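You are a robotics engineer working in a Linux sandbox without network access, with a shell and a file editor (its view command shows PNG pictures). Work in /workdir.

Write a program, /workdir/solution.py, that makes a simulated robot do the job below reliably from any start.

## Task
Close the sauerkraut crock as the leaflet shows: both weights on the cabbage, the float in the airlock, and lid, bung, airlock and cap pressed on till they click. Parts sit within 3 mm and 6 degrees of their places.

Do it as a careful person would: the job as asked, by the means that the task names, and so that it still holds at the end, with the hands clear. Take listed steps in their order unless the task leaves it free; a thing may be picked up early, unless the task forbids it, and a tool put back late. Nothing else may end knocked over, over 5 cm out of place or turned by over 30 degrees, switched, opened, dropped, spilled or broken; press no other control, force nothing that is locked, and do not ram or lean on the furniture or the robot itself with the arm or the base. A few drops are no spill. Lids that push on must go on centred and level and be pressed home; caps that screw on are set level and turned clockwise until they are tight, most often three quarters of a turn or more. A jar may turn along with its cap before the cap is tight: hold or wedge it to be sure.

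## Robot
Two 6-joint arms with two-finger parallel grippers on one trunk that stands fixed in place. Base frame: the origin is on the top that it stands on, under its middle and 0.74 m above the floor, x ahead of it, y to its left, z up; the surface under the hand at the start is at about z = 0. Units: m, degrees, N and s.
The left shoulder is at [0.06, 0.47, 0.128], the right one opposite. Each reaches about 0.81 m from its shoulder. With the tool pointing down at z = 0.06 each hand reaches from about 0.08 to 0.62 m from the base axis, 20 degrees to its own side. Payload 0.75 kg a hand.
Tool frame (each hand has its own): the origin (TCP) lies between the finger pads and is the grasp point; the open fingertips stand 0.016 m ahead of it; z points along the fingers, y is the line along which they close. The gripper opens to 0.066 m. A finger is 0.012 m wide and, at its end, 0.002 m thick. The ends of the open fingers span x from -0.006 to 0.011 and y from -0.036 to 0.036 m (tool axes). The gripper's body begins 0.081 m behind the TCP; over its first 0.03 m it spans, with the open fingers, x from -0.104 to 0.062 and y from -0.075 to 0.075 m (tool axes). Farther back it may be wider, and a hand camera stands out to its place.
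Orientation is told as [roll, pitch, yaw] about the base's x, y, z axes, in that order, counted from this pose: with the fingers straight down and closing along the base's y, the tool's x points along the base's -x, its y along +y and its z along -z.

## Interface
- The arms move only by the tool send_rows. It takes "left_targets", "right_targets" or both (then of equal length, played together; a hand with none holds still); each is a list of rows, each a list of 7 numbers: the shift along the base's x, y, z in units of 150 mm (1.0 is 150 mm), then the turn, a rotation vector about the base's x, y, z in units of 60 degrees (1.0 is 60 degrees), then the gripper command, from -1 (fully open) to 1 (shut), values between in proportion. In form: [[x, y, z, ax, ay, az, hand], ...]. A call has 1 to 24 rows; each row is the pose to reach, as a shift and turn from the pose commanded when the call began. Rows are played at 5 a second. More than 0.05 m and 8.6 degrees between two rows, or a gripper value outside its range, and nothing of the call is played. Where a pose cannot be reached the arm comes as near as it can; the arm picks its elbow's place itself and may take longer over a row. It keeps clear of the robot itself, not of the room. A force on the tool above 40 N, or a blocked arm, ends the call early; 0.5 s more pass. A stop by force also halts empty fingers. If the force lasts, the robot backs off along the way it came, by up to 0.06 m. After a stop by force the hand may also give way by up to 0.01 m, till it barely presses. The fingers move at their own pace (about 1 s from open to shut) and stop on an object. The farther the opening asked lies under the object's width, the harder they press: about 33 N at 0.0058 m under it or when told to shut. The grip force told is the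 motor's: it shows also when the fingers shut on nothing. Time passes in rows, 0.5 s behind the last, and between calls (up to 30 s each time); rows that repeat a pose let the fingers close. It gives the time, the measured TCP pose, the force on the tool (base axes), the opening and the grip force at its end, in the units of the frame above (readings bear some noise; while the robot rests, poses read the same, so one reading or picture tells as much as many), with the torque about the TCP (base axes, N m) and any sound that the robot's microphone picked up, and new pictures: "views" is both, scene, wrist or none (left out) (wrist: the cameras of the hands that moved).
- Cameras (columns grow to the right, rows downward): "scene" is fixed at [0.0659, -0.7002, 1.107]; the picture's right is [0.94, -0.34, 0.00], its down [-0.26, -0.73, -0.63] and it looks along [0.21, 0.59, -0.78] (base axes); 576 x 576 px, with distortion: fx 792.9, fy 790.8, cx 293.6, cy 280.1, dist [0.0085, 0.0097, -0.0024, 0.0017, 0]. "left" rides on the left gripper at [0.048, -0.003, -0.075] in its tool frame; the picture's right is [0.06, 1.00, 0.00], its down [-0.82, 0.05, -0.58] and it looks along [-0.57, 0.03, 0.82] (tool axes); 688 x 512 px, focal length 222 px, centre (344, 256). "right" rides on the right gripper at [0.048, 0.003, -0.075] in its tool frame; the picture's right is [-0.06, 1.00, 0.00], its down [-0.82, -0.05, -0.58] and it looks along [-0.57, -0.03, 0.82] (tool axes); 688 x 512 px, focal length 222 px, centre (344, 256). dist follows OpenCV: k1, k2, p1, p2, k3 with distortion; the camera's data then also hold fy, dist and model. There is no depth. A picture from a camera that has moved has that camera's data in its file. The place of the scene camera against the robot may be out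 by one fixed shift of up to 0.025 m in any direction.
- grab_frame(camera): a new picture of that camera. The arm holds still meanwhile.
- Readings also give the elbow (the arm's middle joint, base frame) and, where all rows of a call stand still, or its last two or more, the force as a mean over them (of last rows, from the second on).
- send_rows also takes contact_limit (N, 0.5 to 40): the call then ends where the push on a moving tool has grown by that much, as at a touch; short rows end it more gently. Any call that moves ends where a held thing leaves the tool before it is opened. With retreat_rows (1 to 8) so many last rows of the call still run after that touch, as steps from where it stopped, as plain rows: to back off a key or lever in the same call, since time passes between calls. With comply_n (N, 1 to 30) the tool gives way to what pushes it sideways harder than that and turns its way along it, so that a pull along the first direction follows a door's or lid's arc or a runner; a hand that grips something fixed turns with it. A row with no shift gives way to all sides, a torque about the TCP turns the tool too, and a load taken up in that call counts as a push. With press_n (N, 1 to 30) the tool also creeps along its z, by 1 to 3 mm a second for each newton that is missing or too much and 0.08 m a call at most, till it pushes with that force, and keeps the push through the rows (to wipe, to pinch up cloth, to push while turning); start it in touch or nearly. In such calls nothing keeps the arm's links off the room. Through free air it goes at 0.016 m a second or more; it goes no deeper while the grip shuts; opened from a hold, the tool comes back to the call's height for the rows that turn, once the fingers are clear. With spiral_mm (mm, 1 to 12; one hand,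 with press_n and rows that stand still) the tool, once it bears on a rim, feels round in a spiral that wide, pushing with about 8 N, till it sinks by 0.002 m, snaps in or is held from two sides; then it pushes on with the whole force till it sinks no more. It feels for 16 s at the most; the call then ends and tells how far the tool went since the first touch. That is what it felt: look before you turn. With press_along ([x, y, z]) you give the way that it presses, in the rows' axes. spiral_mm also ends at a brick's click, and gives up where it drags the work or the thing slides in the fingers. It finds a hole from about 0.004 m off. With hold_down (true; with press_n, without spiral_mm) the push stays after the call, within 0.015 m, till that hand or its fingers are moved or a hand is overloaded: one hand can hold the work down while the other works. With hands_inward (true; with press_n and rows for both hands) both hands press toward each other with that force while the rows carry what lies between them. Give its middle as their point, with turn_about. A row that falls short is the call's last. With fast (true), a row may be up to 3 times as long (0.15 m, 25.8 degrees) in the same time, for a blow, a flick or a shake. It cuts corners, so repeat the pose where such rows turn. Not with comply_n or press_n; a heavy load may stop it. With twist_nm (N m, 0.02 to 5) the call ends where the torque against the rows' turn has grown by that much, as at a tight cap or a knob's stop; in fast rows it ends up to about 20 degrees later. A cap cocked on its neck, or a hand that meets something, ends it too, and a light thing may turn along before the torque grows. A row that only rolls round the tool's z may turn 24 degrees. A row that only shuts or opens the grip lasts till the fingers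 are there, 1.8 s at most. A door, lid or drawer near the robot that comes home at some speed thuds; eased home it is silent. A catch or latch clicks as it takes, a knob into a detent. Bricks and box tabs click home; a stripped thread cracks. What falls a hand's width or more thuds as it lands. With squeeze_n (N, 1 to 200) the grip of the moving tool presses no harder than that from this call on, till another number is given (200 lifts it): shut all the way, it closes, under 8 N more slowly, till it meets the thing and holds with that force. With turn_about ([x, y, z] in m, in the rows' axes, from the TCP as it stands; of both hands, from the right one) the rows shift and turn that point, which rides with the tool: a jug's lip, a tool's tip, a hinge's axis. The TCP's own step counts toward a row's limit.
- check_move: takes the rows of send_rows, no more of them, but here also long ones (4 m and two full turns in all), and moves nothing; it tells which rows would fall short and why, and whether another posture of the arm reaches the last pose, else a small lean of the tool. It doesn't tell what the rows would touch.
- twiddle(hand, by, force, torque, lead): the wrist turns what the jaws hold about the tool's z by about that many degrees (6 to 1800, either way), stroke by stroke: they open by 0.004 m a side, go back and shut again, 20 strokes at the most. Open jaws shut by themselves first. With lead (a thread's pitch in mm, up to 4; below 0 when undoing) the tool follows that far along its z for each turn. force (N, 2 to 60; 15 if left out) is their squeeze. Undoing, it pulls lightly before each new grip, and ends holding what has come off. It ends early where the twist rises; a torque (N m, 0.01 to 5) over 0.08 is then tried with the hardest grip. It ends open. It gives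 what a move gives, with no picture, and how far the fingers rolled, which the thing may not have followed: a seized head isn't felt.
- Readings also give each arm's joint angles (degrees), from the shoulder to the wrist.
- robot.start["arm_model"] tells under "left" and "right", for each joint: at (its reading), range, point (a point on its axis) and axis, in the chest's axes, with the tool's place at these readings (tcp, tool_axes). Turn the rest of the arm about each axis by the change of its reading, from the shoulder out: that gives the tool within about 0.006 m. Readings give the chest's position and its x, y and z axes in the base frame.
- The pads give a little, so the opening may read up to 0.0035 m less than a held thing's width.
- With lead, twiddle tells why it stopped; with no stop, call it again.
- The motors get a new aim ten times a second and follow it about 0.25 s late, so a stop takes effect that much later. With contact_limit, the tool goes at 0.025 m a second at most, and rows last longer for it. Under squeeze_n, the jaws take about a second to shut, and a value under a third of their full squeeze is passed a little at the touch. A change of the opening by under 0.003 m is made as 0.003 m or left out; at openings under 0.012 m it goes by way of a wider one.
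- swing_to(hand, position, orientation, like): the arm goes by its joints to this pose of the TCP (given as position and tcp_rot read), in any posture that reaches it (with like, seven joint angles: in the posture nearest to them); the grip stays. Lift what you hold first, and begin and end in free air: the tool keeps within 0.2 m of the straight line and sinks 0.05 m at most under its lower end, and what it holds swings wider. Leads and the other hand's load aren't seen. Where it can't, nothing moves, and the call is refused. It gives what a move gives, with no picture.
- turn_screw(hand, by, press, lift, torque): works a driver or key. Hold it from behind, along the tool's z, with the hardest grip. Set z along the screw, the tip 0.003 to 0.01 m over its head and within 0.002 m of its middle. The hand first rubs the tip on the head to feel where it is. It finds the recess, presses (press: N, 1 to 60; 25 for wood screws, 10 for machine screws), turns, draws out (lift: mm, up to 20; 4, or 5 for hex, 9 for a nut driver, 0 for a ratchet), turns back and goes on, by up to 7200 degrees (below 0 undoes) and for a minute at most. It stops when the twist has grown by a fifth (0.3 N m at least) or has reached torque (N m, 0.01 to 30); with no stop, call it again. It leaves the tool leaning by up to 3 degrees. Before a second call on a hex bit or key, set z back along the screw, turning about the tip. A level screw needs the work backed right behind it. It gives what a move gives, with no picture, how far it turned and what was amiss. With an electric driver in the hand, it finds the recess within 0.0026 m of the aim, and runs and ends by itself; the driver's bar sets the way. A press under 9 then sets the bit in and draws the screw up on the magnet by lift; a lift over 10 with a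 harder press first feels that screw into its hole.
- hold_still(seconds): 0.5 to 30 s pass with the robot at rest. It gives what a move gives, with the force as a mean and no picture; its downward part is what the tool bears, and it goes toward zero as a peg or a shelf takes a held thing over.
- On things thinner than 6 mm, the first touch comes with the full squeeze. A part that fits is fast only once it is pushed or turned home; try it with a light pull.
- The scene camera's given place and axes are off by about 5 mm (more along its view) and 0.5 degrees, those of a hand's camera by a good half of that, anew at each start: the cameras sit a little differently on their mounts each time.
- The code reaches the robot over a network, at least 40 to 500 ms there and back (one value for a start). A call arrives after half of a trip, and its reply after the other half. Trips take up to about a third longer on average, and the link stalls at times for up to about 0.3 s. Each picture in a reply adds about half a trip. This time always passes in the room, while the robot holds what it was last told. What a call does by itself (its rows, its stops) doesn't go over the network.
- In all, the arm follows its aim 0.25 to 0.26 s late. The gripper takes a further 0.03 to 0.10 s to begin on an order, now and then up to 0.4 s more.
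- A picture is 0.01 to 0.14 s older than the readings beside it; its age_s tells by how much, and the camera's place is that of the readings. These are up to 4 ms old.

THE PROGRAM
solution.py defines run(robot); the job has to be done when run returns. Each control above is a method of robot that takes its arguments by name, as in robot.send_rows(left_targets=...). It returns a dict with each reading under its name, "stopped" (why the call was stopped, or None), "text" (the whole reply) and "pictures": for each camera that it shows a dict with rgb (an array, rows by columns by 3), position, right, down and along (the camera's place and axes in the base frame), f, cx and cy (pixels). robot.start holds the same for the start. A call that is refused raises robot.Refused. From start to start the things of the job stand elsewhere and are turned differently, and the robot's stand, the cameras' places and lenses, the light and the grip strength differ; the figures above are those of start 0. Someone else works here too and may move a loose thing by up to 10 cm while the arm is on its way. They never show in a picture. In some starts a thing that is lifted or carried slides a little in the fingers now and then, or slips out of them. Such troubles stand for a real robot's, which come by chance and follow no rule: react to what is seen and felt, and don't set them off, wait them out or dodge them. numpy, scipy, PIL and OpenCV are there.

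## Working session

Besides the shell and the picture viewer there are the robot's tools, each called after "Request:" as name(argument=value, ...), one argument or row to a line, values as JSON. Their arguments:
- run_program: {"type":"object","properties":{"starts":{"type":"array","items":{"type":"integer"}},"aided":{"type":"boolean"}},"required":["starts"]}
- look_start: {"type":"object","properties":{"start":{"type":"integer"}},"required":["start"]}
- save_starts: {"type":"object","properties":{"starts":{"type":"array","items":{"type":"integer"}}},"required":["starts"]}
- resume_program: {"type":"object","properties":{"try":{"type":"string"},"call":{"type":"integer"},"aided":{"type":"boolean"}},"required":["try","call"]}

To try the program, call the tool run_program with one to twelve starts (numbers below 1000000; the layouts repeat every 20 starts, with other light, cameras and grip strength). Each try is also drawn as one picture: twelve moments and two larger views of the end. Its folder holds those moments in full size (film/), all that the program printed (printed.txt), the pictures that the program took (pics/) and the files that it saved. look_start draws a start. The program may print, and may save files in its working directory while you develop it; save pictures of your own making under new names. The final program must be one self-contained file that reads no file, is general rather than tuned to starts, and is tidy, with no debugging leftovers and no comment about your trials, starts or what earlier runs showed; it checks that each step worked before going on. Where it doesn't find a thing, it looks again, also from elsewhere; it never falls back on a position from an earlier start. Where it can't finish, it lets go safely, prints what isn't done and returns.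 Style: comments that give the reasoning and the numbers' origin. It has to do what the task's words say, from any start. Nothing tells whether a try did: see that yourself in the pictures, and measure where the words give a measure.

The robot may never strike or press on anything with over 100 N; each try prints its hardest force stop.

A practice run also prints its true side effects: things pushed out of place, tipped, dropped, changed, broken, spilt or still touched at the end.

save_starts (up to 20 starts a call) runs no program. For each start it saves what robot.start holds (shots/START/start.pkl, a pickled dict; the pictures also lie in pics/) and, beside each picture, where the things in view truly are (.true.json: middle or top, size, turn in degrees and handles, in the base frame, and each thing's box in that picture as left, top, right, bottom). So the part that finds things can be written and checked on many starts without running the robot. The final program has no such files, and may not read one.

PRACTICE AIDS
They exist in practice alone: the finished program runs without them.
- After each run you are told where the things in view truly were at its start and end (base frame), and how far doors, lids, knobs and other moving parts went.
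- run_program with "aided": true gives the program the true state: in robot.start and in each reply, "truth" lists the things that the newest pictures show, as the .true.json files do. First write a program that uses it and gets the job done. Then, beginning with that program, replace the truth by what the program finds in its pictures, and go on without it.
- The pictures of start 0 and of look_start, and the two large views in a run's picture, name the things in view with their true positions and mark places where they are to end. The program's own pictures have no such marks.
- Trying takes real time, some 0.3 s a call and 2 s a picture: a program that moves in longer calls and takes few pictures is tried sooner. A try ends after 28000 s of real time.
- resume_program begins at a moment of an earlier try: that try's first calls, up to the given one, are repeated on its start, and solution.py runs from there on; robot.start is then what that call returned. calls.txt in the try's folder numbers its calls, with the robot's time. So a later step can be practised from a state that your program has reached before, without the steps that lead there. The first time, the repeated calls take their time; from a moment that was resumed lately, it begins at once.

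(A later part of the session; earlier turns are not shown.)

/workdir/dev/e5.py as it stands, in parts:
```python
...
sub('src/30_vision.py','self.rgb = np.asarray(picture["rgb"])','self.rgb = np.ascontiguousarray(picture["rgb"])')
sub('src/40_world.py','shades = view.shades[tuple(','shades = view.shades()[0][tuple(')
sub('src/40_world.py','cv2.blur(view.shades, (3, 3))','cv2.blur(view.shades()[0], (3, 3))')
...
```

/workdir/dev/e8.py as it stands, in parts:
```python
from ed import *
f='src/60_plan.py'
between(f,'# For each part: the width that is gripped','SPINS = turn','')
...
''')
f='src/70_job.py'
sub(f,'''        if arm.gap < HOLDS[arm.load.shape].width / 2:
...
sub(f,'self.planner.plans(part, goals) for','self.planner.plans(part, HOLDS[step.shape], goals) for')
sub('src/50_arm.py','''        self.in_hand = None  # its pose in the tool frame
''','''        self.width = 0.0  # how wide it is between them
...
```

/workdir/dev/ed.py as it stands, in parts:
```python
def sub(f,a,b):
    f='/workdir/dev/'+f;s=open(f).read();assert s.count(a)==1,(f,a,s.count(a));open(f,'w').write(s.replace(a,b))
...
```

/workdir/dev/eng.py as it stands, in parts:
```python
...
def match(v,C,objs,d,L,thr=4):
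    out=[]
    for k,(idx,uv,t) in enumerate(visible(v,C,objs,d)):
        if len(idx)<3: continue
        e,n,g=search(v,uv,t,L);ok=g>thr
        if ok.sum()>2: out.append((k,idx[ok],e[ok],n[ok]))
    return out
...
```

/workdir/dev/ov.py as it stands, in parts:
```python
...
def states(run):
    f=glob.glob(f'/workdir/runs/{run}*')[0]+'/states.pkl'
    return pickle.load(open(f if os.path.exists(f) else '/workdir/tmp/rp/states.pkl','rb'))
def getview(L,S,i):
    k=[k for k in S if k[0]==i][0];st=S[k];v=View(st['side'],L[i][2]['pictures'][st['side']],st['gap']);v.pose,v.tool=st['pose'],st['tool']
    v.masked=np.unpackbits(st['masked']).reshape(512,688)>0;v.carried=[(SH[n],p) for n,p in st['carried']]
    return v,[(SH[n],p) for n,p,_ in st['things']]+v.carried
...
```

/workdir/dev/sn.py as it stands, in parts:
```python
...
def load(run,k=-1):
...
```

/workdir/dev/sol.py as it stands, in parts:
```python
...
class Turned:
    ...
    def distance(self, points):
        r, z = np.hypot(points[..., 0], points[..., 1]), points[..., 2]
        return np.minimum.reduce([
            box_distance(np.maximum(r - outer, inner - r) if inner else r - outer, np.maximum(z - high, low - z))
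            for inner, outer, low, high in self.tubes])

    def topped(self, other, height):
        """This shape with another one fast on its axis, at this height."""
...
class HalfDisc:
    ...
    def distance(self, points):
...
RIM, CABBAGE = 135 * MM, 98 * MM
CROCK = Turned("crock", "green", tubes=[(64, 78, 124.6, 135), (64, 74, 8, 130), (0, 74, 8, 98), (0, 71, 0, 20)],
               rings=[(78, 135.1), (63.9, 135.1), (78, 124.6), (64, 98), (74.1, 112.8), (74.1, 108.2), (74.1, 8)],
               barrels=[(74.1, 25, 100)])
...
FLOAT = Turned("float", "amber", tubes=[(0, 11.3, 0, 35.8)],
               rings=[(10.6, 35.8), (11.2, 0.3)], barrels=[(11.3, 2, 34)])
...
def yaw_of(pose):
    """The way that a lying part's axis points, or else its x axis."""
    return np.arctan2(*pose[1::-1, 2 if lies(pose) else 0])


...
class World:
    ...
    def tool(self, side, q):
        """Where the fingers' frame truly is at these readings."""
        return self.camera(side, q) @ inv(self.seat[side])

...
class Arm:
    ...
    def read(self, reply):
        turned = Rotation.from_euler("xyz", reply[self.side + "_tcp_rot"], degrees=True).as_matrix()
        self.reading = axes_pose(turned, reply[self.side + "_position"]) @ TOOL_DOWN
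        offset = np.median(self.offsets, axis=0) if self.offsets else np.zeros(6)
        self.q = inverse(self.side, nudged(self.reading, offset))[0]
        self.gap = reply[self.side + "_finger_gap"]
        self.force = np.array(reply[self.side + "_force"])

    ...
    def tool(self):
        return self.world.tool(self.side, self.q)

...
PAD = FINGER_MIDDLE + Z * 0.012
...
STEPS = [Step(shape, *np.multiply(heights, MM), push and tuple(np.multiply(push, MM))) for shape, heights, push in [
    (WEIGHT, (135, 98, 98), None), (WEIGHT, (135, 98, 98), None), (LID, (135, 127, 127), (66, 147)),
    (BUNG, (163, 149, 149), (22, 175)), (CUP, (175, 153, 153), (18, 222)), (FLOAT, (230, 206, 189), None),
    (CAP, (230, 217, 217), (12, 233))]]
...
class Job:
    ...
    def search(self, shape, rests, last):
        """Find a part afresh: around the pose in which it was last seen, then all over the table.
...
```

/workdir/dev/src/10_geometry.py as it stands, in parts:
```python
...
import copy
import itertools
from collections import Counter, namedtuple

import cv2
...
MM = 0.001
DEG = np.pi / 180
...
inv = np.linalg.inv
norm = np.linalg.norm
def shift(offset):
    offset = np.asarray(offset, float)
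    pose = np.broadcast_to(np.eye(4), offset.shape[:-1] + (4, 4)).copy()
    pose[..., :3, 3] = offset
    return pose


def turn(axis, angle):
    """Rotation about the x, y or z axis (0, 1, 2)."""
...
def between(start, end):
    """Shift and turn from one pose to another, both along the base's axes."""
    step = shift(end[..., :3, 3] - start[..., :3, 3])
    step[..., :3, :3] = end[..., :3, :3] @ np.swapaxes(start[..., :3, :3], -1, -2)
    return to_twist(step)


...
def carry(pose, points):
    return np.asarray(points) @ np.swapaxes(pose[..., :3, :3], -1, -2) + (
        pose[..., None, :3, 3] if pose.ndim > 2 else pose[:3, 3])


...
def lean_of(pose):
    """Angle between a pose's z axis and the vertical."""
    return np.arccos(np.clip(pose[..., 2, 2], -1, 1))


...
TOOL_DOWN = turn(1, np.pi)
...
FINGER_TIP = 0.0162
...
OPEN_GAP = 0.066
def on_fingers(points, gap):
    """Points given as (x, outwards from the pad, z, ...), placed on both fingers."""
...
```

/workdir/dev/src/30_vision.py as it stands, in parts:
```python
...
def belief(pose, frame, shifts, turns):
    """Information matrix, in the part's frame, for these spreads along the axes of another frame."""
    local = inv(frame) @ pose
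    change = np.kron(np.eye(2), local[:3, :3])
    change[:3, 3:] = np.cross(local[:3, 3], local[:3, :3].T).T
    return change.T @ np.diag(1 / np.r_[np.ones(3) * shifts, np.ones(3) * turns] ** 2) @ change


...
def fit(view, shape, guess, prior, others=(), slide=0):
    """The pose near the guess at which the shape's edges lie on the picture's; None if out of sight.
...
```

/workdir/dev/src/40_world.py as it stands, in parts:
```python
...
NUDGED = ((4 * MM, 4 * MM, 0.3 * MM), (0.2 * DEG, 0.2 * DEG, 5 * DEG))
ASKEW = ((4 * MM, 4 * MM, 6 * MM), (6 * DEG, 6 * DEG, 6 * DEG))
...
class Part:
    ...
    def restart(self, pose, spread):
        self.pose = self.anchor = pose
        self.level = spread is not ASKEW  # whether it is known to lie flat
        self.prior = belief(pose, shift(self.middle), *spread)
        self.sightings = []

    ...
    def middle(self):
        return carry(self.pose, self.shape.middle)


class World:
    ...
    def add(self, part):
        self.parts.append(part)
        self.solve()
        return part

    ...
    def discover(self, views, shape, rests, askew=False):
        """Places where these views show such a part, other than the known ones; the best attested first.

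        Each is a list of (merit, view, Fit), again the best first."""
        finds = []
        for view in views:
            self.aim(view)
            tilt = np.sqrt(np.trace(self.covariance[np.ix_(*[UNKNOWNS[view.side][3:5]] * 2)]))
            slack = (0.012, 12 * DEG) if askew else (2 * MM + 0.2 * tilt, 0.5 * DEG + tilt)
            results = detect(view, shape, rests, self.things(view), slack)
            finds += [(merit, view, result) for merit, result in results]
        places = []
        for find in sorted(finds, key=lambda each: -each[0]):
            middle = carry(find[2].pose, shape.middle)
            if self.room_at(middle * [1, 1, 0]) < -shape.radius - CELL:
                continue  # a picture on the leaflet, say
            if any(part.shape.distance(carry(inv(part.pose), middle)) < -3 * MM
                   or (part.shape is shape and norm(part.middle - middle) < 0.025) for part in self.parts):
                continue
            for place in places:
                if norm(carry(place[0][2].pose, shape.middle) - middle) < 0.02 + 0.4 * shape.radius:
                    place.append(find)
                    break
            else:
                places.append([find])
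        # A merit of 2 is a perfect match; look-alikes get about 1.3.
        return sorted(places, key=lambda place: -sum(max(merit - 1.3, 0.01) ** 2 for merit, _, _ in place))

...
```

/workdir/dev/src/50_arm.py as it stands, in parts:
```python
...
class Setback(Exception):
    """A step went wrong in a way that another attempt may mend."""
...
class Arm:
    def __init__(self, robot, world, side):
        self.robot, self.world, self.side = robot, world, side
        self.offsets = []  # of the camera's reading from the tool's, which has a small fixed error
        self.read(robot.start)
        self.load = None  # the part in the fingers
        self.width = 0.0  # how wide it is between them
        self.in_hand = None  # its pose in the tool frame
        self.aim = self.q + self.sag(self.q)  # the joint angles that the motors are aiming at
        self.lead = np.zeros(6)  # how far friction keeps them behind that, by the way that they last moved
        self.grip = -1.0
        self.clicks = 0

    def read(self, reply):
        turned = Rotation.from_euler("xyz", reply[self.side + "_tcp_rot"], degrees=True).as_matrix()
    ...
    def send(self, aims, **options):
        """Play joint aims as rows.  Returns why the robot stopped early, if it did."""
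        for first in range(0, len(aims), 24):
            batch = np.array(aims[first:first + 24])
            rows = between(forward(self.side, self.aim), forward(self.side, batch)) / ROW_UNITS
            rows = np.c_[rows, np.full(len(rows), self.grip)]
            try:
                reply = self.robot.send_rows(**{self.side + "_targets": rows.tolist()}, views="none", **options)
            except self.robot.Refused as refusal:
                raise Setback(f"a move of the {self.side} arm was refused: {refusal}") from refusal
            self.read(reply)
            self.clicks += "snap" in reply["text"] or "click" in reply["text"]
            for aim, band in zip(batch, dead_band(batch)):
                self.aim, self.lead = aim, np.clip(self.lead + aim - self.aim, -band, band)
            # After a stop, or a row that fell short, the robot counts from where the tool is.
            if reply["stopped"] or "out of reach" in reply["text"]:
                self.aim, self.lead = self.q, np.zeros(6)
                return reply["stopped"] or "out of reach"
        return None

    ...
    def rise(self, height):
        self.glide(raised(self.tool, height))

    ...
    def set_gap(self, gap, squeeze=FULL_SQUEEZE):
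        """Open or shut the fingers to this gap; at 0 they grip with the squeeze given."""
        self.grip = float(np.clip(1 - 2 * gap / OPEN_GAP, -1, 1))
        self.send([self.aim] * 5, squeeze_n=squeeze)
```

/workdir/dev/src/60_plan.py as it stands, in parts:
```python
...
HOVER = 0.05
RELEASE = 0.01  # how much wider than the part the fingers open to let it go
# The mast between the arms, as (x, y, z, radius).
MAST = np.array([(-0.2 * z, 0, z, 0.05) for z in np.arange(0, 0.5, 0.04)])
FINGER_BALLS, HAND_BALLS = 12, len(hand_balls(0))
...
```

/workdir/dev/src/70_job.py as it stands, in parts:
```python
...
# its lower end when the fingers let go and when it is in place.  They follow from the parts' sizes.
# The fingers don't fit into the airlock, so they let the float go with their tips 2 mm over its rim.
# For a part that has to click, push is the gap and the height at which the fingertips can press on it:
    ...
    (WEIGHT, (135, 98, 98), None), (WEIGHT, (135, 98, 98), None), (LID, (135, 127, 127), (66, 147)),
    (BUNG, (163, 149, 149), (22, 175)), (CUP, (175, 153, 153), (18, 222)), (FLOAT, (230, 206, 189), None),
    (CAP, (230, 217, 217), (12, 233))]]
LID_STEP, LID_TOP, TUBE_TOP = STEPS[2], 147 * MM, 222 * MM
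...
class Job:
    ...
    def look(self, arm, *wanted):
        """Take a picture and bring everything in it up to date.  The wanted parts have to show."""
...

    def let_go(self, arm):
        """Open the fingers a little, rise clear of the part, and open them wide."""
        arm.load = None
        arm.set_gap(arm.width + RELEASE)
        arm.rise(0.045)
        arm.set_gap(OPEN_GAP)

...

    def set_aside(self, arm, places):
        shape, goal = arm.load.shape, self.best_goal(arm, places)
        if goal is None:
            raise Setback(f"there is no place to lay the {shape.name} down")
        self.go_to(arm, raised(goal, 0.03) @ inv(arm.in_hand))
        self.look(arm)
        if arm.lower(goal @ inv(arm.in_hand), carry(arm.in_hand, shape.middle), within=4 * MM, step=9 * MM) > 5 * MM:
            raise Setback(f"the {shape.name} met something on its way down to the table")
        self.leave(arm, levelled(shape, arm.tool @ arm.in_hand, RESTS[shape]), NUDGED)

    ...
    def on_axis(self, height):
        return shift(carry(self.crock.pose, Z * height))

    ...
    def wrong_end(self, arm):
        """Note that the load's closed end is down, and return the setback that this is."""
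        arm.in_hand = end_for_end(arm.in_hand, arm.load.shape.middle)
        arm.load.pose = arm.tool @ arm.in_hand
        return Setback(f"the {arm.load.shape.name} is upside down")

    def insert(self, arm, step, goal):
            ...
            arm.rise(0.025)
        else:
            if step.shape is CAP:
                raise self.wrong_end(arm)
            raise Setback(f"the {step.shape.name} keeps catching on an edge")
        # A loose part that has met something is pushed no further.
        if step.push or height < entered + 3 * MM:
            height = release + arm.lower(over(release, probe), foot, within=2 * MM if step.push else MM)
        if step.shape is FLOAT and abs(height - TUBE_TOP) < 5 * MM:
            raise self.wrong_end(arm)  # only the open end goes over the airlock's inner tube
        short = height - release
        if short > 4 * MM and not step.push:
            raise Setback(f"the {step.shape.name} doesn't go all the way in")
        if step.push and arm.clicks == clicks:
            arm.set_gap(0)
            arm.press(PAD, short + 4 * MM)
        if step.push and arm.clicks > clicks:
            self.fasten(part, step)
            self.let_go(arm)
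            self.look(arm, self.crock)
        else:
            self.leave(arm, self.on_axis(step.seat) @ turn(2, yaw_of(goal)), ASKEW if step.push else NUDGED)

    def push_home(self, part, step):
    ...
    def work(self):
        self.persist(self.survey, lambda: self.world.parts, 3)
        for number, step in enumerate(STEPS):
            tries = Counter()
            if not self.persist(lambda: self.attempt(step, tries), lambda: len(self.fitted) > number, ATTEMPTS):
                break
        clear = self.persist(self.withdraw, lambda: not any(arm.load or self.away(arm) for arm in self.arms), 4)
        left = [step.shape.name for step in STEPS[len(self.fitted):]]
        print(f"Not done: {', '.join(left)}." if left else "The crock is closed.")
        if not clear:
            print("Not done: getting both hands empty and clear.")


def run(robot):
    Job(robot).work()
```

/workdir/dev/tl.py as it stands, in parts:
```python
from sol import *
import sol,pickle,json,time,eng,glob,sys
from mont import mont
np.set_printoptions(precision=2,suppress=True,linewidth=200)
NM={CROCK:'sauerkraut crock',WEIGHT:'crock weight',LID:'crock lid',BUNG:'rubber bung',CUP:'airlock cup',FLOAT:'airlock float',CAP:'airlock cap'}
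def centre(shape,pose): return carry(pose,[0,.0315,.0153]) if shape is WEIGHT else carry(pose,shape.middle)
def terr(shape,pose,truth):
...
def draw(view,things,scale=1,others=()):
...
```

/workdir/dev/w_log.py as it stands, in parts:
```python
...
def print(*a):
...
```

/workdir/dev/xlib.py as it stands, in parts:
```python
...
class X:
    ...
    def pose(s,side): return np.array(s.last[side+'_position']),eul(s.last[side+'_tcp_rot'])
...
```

View /workdir/tmp/m.png

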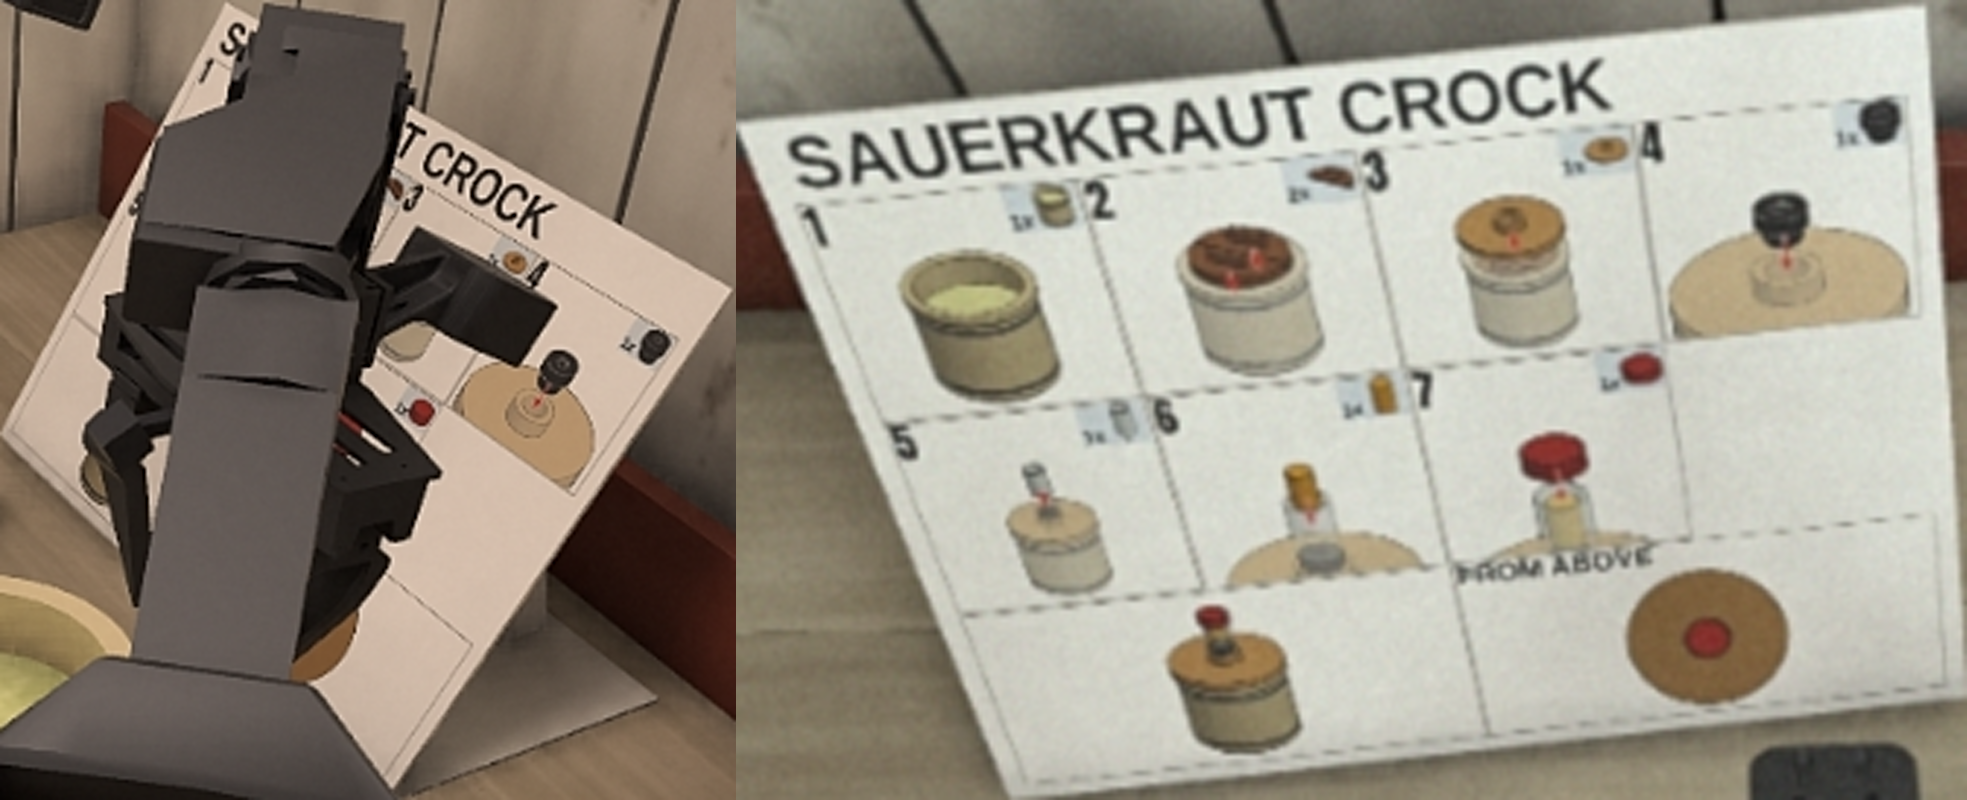

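```bash
cd /workdir/dev; grep -h -o "heard: [a-z, ]*" ../runs/02[4-8]*/detail.txt | sort | uniq -c; cat > u10.py <<'E'
from sn import *
import ov,os,re
sh=CROCK
for st in STEPS[2:5]: sh=sh.topped(st.shape,st.seat)
A=[]
for r in sorted(glob.glob('/workdir/runs/02[5-9]*')+glob.glob('/workdir/runs/03*')):
    if not os.path.exists(r+'/states.pkl'): continue
    t=open(r+'/detail.txt').read().split('\n');run=r.split('/')[-1]
    ks=[k for k,a in enumerate(t) if re.search(r'\| crock.*held float',a)]
    if not ks: continue
    k=ks[-1];i=int(re.match(r'\[(\d+)\]',t[k]).group(1))
    if not t[k+2].startswith('   lower'): continue
    over=float(t[k+2].split()[1]);rel=float([a for a in t[:k] if 'insert float' in a][-1].split()[4])
    L=pickle.load(open(r+'/log.pkl','rb'));S=ov.states(run)
    for p in L[i][2]['pictures'].values(): p['rgb']=cv2.imdecode(p['rgb'],1)[...,::-1].copy()
    T={x['name']:np.array(x['centre']) for x in L[i][2].get('truth',[])}
    v,th=ov.getview(L,S,i);st=[S[q] for q in S if q[0]==i][0]
    cr=[p for n,p,_ in st['things'] if n.startswith('crock')][0];fl=st['carried'][0][1]
    g=fit(v,sh,cr,belief(cr,shift(carry(cr,Z*.2)),4*MM,.3*DEG),[(FLOAT,fl)],3)
    f=fit(v,FLOAT,fl,belief(fl,v.tool@shift(PAD),2*MM,2*DEG),[],3)
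    tips=np.vstack(on_fingers([(-.0018,0,FINGER_TIP),(.0092,0,FINGER_TIP)],.022))
    low=carry(v.tool,tips)[:,2].min()-fl[2,3]
    j=next(j for j in range(i+1,len(L)) if L[j][0]=='send_rows' and L[j][1][v.side+'_targets'][-1][6]<.9)
    a=[rel+over+low*1e3-230,*(carry(g.pose,Z*.2)-carry(cr,Z*.2))*1e3,(carry(f.pose,FLOAT.middle)-carry(fl,FLOAT.middle))[2]*1e3,(carry(fl,FLOAT.middle)-T.get('airlock float',np.nan))[2]*1e3,L[j][2][v.side+'_finger_gap']*1e3]
    print(run,v.side[0],'lean',round(lean_of(v.tool@TOOL_DOWN)/DEG),'rel',rel,np.round(a,1).tolist());A.append(a)
print(np.nanmean(A,0),np.nanstd(A,0))
E
python u10.py
```

```text
      1 heard: pop
    203 heard: snap
     13 heard: thud
      3 heard: thud, thud
025_start300 l lean 15 rel 206.3 [-0.3, 0.0, -0.1, 0.1, -1.3, 2.4, 33.6]
025_start301 l lean 31 rel 206.5 [1.0, 0.2, 0.1, 0.2, 0.6, -0.1, 33.2]
025_start302 l lean 16 rel 206.0 [0.9, 0.8, 0.4, 0.4, 0.9, -0.2, 33.1]
025_start303 l lean 16 rel 206.5 [2.1, -0.0, 0.0, -0.1, 0.9, -1.4, 32.4]
025_start304 l lean 24 rel 208.0 [0.2, 0.6, 0.1, 0.1, 0.7, -0.5, 33.3]
025_start305 l lean 23 rel 206.3 [3.4, -0.1, -0.1, 0.1, 0.7, -0.9, 33.3]
025_start306 l lean 39 rel 206.3 [2.4, -0.2, 0.4, -0.3, 1.6, -0.3, 33.2]
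025_start307 l lean 23 rel 206.2 [2.8, 0.0, 0.0, 0.3, 0.9, -0.3, 33.2]
025_start309 l lean 23 rel 206.2 [0.6, -0.3, -0.0, 0.1, 0.9, -0.4, 33.4]
025_start311 l lean 30 rel 206.3 [2.1, 0.2, 0.1, 0.1, 0.6, -0.0, 33.6]
025_start317 r lean 43 rel 206.4 [1.7, 0.0, 0.2, 0.8, 0.5, 1.4, 33.1]
026_start328 l lean 16 rel 206.2 [1.0, 0.2, 0.2, 0.0, 1.2, -1.7, 33.1]
026_start330 l lean 13 rel 206.5 [2.3, 0.4, 0.2, 0.2, 1.3, 0.7, 33.4]
026_start331 l lean 31 rel 210.3 [1.2, 0.3, 0.3, 0.0, 0.6, 0.1, 33.5]
026_start332 l lean 30 rel 206.2 [2.0, -0.4, -0.0, -0.2, -0.9, -0.0, 33.1]
026_start334 r lean 45 rel 206.2 [-1.2, -0.1, -0.0, 0.1, 0.4, 0.1, 33.4]
026_start335 l lean 23 rel 208.1 [1.4, -0.1, 0.2, 0.1, 0.8, -0.9, 33.1]
026_start336 r lean 31 rel 206.3 [1.7, 0.1, 0.0, 0.1, 0.7, -1.0, 33.5]
026_start338 l lean 15 rel 206.4 [3.1, -0.3, 0.1, -0.0, 0.8, -0.5, 33.1]
026_start339 l lean 44 rel 208.2 [2.7, -0.3, 0.1, 0.4, 0.3, 0.1, 33.1]
026_start348 l lean 15 rel 208.1 [2.8, 0.0, 0.1, -0.1, 1.0, -1.3, 33.2]
026_start351 l lean 31 rel 208.2 [2.9, 0.3, 0.1, 0.1, 0.6, -0.4, 33.5]
027_start300 l lean 39 rel 206.4 [1.8, 0.2, 0.2, -0.1, 1.8, 0.5, 33.1]
027_start304 l lean 23 rel 208.0 [1.7, 0.9, 0.2, 0.1, 0.7, -1.0, 33.3]
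027_start305 r lean 48 rel 206.1 [0.8, 0.0, -0.4, 0.2, 0.4, -0.1, 33.0]
027_start333 l lean 32 rel 206.2 [6.4, 0.2, 0.2, 0.3, 2.1, -3.0, 33.3]
027_start336 r lean 23 rel 210.3 [6.5, -0.1, 0.1, -0.0, 0.7, -1.0, 33.3]
028_start368 l lean 15 rel 208.0 [3.5, 0.2, 0.1, -0.4, 0.0, -0.4, 33.2]
028_start369 l lean 22 rel 206.2 [2.5, -0.3, -0.1, 0.0, -0.1, -0.6, 33.3]
028_start370 l lean 15 rel 206.5 [2.1, 0.5, 0.2, -0.0, 0.0, 0.2, 33.5]
028_start371 l lean 31 rel 208.0 [1.9, 0.2, 0.3, 0.3, -0.1, 0.7, 33.6]
028_start372 l lean 29 rel 206.1 [-1.0, -0.4, -0.1, -0.3, -0.4, 2.2, 27.6]
028_start373 l lean 34 rel 210.3 [8.1, 0.4, -0.1, 0.0, 0.0, -1.8, 33.3]
028_start374 l lean 38 rel 206.1 [3.9, -0.3, 0.3, -0.1, 0.5, 1.5, 33.3]
028_start375 l lean 23 rel 206.1 [0.3, 0.2, 0.0, 0.2, -0.0, -0.3, 33.3]
028_start376 r lean 30 rel 208.3 [3.0, 0.1, 0.1, 0.0, -0.0, 0.7, 33.4]
028_start377 r lean 44 rel 208.4 [3.8, -0.4, -0.1, 0.6, -0.1, 1.5, 33.2]
028_start378 l lean 22 rel 206.4 [0.6, 0.0, -0.0, 0.1, -0.0, -0.0, 33.4]
028_start379 l lean 45 rel 206.0 [0.9, -0.0, 0.1, 0.3, -0.1, 0.5, 33.3]
[ 2.14  0.07  0.1   0.09  0.49 -0.15 33.12] [1.85 0.31 0.15 0.23 0.66 1.05 0.92]
```

```bash
cd /workdir/dev; python - <<'E'
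from ed import *
sub('src/70_job.py','with their tips 2 mm over its rim.','with their tips 5 mm over its rim.')
sub('src/70_job.py','(FLOAT, (230, 206, 189), None)','(FLOAT, (230, 209, 189), None)')
between('src/70_job.py','''    def let_go(self, arm):''','''    def set_aside(''','''    def let_go(self, arm, slack=RELEASE):
        """Open the fingers a little, rise clear of the part, and open them wide."""
        arm.load = None
        arm.set_gap(arm.width + slack)
        if arm.gap < arm.width + slack - 2 * MM:
            # They have opened against something, and would pull it up with them.
            arm.set_gap(arm.gap - CRACK)
        arm.rise(0.045)
        arm.set_gap(OPEN_GAP)

    def leave(self, arm, pose, spread, slack=RELEASE):
        """Let the load go, and see that it has come to rest at about this pose."""
        part = arm.load
        part.restart(pose, spread)
        self.world.add(part)
        self.let_go(arm, slack)
        self.look(arm, part)

''')
sub('src/60_plan.py','''RELEASE = 0.01  # how much wider than the part the fingers open to let it go
''','''RELEASE = 0.01  # how much wider than the part the fingers open to let it go
CRACK = 3.2 * MM  # just over the least change of the opening that the gripper makes
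''')
between('src/70_job.py','''        if step.shape is FLOAT and abs(height - TUBE_TOP)''','''        if step.push and arm.clicks == clicks:''','''        short = height - release
        if short > 4 * MM and not step.push:
            if step.shape is FLOAT and abs(height - TUBE_TOP) < 5 * MM:
                raise self.wrong_end(arm)  # only the open end goes over the airlock's inner tube
            raise Setback(f"the {step.shape.name} doesn't go all the way in")
''')
sub('src/70_job.py','''            self.leave(arm, self.on_axis(step.seat) @ turn(2, yaw_of(goal)), ASKEW if step.push else NUDGED)
''','''            # The float falls out of a crack; any wider, the fingers could wedge in the airlock's mouth.
            self.leave(arm, self.on_axis(step.seat) @ turn(2, yaw_of(goal)), ASKEW if step.push else NUDGED,
                       CRACK if step.shape is FLOAT else RELEASE)
''')
sub('src/50_arm.py','''        self.clicks = 0
''','''        self.clicks = 0
        self.popped = False  # whether a push fit was heard to come apart
''')
sub('src/50_arm.py','''            self.clicks += "snap" in reply["text"] or "click" in reply["text"]
''','''            heard = " ".join(re.findall("heard: .*", reply["text"]))
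            self.clicks += "snap" in heard or "click" in heard
            self.popped |= "pop" in heard
''')
sub('src/10_geometry.py','import itertools\n','import itertools\nimport re\n')
between('src/70_job.py','''        left = [step.shape.name''','''

def run(robot)''','''        undone = [f"the {step.shape.name} isn't in its place" for step in STEPS[len(self.fitted):]]
        if any(arm.popped for arm in self.arms):
            undone.append("a part that had clicked has come off again")
        if not clear:
            undone.append("the hands aren't empty and clear")
        print(f"Not done: {'; '.join(undone)}." if undone else "The crock is closed.")
''')
sub('src/40_world.py','''            if any(part.shape.distance(carry(inv(part.pose), middle)) < -3 * MM
''','''            if middle[2] > CABBAGE and any(norm((part.middle - middle)[:2]) > CROCK.radius
                                           for part in self.parts if part.shape.name == CROCK.name):
                continue  # only the crock could hold it up so high
            if any(part.shape.distance(carry(inv(part.pose), middle)) < -3 * MM
''')
E
./build.sh w_log.py; python -c "import sol"; awk 'length>120{print FILENAME":"FNR": "length}' src/*.py
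python - <<'E'
import pickle
L=pickle.load(open('/workdir/runs/028_start372/log.pkl','rb'));print(repr(L[233][2]['text'])); print(L[233][2].keys())
E
for s in 374 375 378; do grep -B6 -A4 Setback ../runs/028_start$s/detail.txt | cut -c1-240; echo; done
```

```text
"time_s: 395.4\nleft_position: [0.3147, 0.4493, 0.2864]\nleft_tcp_rot: [-1.4, -0.9, -71.2]\nleft_force: [0.6, -0.7, 0.0]\nleft_torque: [0.0, 0.0, 0.03]\nleft_finger_gap: 0.0659\nleft_grasp_force: 0.1\nleft_joint angles: [3.6, -18.1, 0.0, 97.6, 1.4, 101.3, -67.4]\nleft_elbow: [0.024, 0.4719, 0.4321]\nright_position: [0.2873, -0.0278, 0.2079]\nright_tcp_rot: [7.4, 51.6, -101.0]\nright_force: [-1.2, -3.2, 21.7]\nright_torque: [0.39, 0.05, -0.02]\nright_finger_gap: 0.0357\nright_grasp_force: 31.1\nright_joint angles: [59.7, -0.4, 0.0, 109.4, 22.4, 20.8, 146.9]\nright_elbow: [0.0892, -0.42, 0.4281]\nright joints allow a turn about the tool's z of: [30.0, -320.0]\nchest position: [-0.0, 0.0001, 0.1279]\nchest axes: [[1.0, 0.0, 0.0002], [0.0, 1.0, 0.0], [-0.0002, 0.0, 1.0]]\nheard: snap"
dict_keys(['stopped', 'text', 'time_s', 'left_position', 'left_tcp_rot', 'left_force', 'left_torque', 'left_finger_gap', 'left_grasp_force', 'left_joint angles', 'left_elbow', 'right_position', 'right_tcp_rot', 'right_force', 'right_torque', 'right_finger_gap', 'right_grasp_force', 'right_joint angles', 'right_elbow', "right joints allow a turn about the tool's z of", 'chest position', 'chest axes', 'heard', 'truth', 'pictures'])
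  [223] send_rows: None ['heard: snap']
     press [-0.9  0.  -1.5]mm [-0.3 -0.5  0.2]deg F[-2.9 -7.2 22.1] gap 35.4
     press [-0.9 -0.1 -1.6]mm [-0.2 -0.4  0.2]deg F[-3.1 -7.5  7.9] gap 35.4
[228] t415 look r gap 66.0 | crock err[-5.1  3.4 -0.4] tilt 0.2/0 sup 0.93
== take float left  2.8 lean 38 at [ 85. 231.  17.] to [177. -94. 206.]
[233] t433 look l gap 50.1 | float err[45.7 -8.6 -0.9] tilt 0.1/0 sup None
Setback: the float isn't where it was
   found [237..240] float level [ 34. 246.  18.] err[-5.5  5.8 -0.2] tilt 0.1/0
== take float left  3.0 lean 38 at [ 34. 246.  18.] to [177. -94. 206.]
[243] t456 look l gap 50.1 | float err[-5.   4.7  0.1] tilt 0.2/0 sup 0.9
[245] t458 look l gap 50.1 | float err[-4.9  4.4  0.1] tilt 0.4/0 sup 0.84

[188] t347 look l gap 54.0 | airlock err[-0.4  1.1 -0.5] tilt 90.0/90 sup 1.0
[190] t348 look l gap 54.0 | airlock err[-0.4  1.1 -0.4] tilt 90.1/90 sup 1.0
   lower -0.4 from [ 0.1  0.2 29.7] via [ 0.   0.8 21.8] [ 0.3  0.8 11.5] [-0.5 -0.9  5.2] [-0.4 -0.3  1.5] [-0.2  0.5 -0.4] ang [ 0.1 -0.1  0.1] F[ 0.7 -1.   1.8]
[199] t360 look l gap 36.4 | held airlock err[-1.4  1.2  0. ] tilt 90.9/90 sup 0.95 slid [ 0.1 -0.   0. ]mm [-0.1  0.  -0. ]deg
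== aside airlock
  [201] send_rows: stopped in row 5 (left hand): the held thing left the tool; the commanded pose is now the measured one ['heard: thud']
Setback: the left arm was stopped: stopped in row 5 (left hand): the held thing left the tool; the commanded pose is now the measured one
   found [206..209] airlock level [177. 357.  19.] err[ 3.1  1.1 -0.3] tilt 90.0/90
== take airlock left  3.3 lean 0 at [177. 357.  19.] to [318.  44. 153.]
[212] t391 look l gap 54.0 | airlock err[ 2.9  1.1 -0.1] tilt 90.1/90 sup 0.92
[214] t392 look l gap 54.0 | airlock err[ 2.8  1.2 -0. ] tilt 90.2/90 sup 0.92

== aside airlock
[204] t428 look r gap 36.2 | held airlock err[-6.1 -0.1 -0.4] tilt 89.3/90 sup 0.84 slid [-0.  -0.2  0.1]mm [-0.2 -0.   0. ]deg
   lower 0.6 from [-1.1 -3.1 26.1] via [-1.3 -1.4 17.3] [ 0.2 -0.4  7.2] [ 0.1 -0.5  0.6] ang [-0.5 -0.3  0.2] F[-0.3 -4.   1.7]
[211] t441 look r gap 66.0 | airlock err[-5.6  0.2 -0.4] tilt 89.9/90 sup 0.97
== take airlock left  2.0 lean 45 at [178. 230.  19.] to [406. 116. 153.]
[216] t458 look l gap 53.6 | airlock err[67.4  7.2 -0.4] tilt 89.9/90 sup None
Setback: the airlock isn't where it was
   found [220..224] airlock level [105. 223.  18.] err[-5.6  0.2 -0.5] tilt 89.9/90
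== take airlock left  1.8 lean 45 at [105. 223.  18.] to [406. 116. 153.]
[227] t486 look l gap 53.6 | airlock err[-5.7  0.1 -0.4] tilt 90.1/90 sup 0.85
[229] t489 look l gap 53.6 | airlock err[-5.8  0.1 -0.4] tilt 90.0/90 sup 0.93
```

```bash
cd /workdir/dev; python - <<'E'
import pickle,glob
L=pickle.load(open('/workdir/runs/028_start372/log.pkl','rb'));print({repr(d.get('heard')) for n,k,d in L})
from ed import *
sub('src/50_arm.py','''            heard = " ".join(re.findall("heard: .*", reply["text"]))
''','''            heard = str(reply.get("heard"))
''')
sub('src/10_geometry.py','import re\n','')
E
./build.sh w_log.py; python -c "import sol"
```

```text
{"'snap'", "'pop'", 'None', "'thud'"}
```

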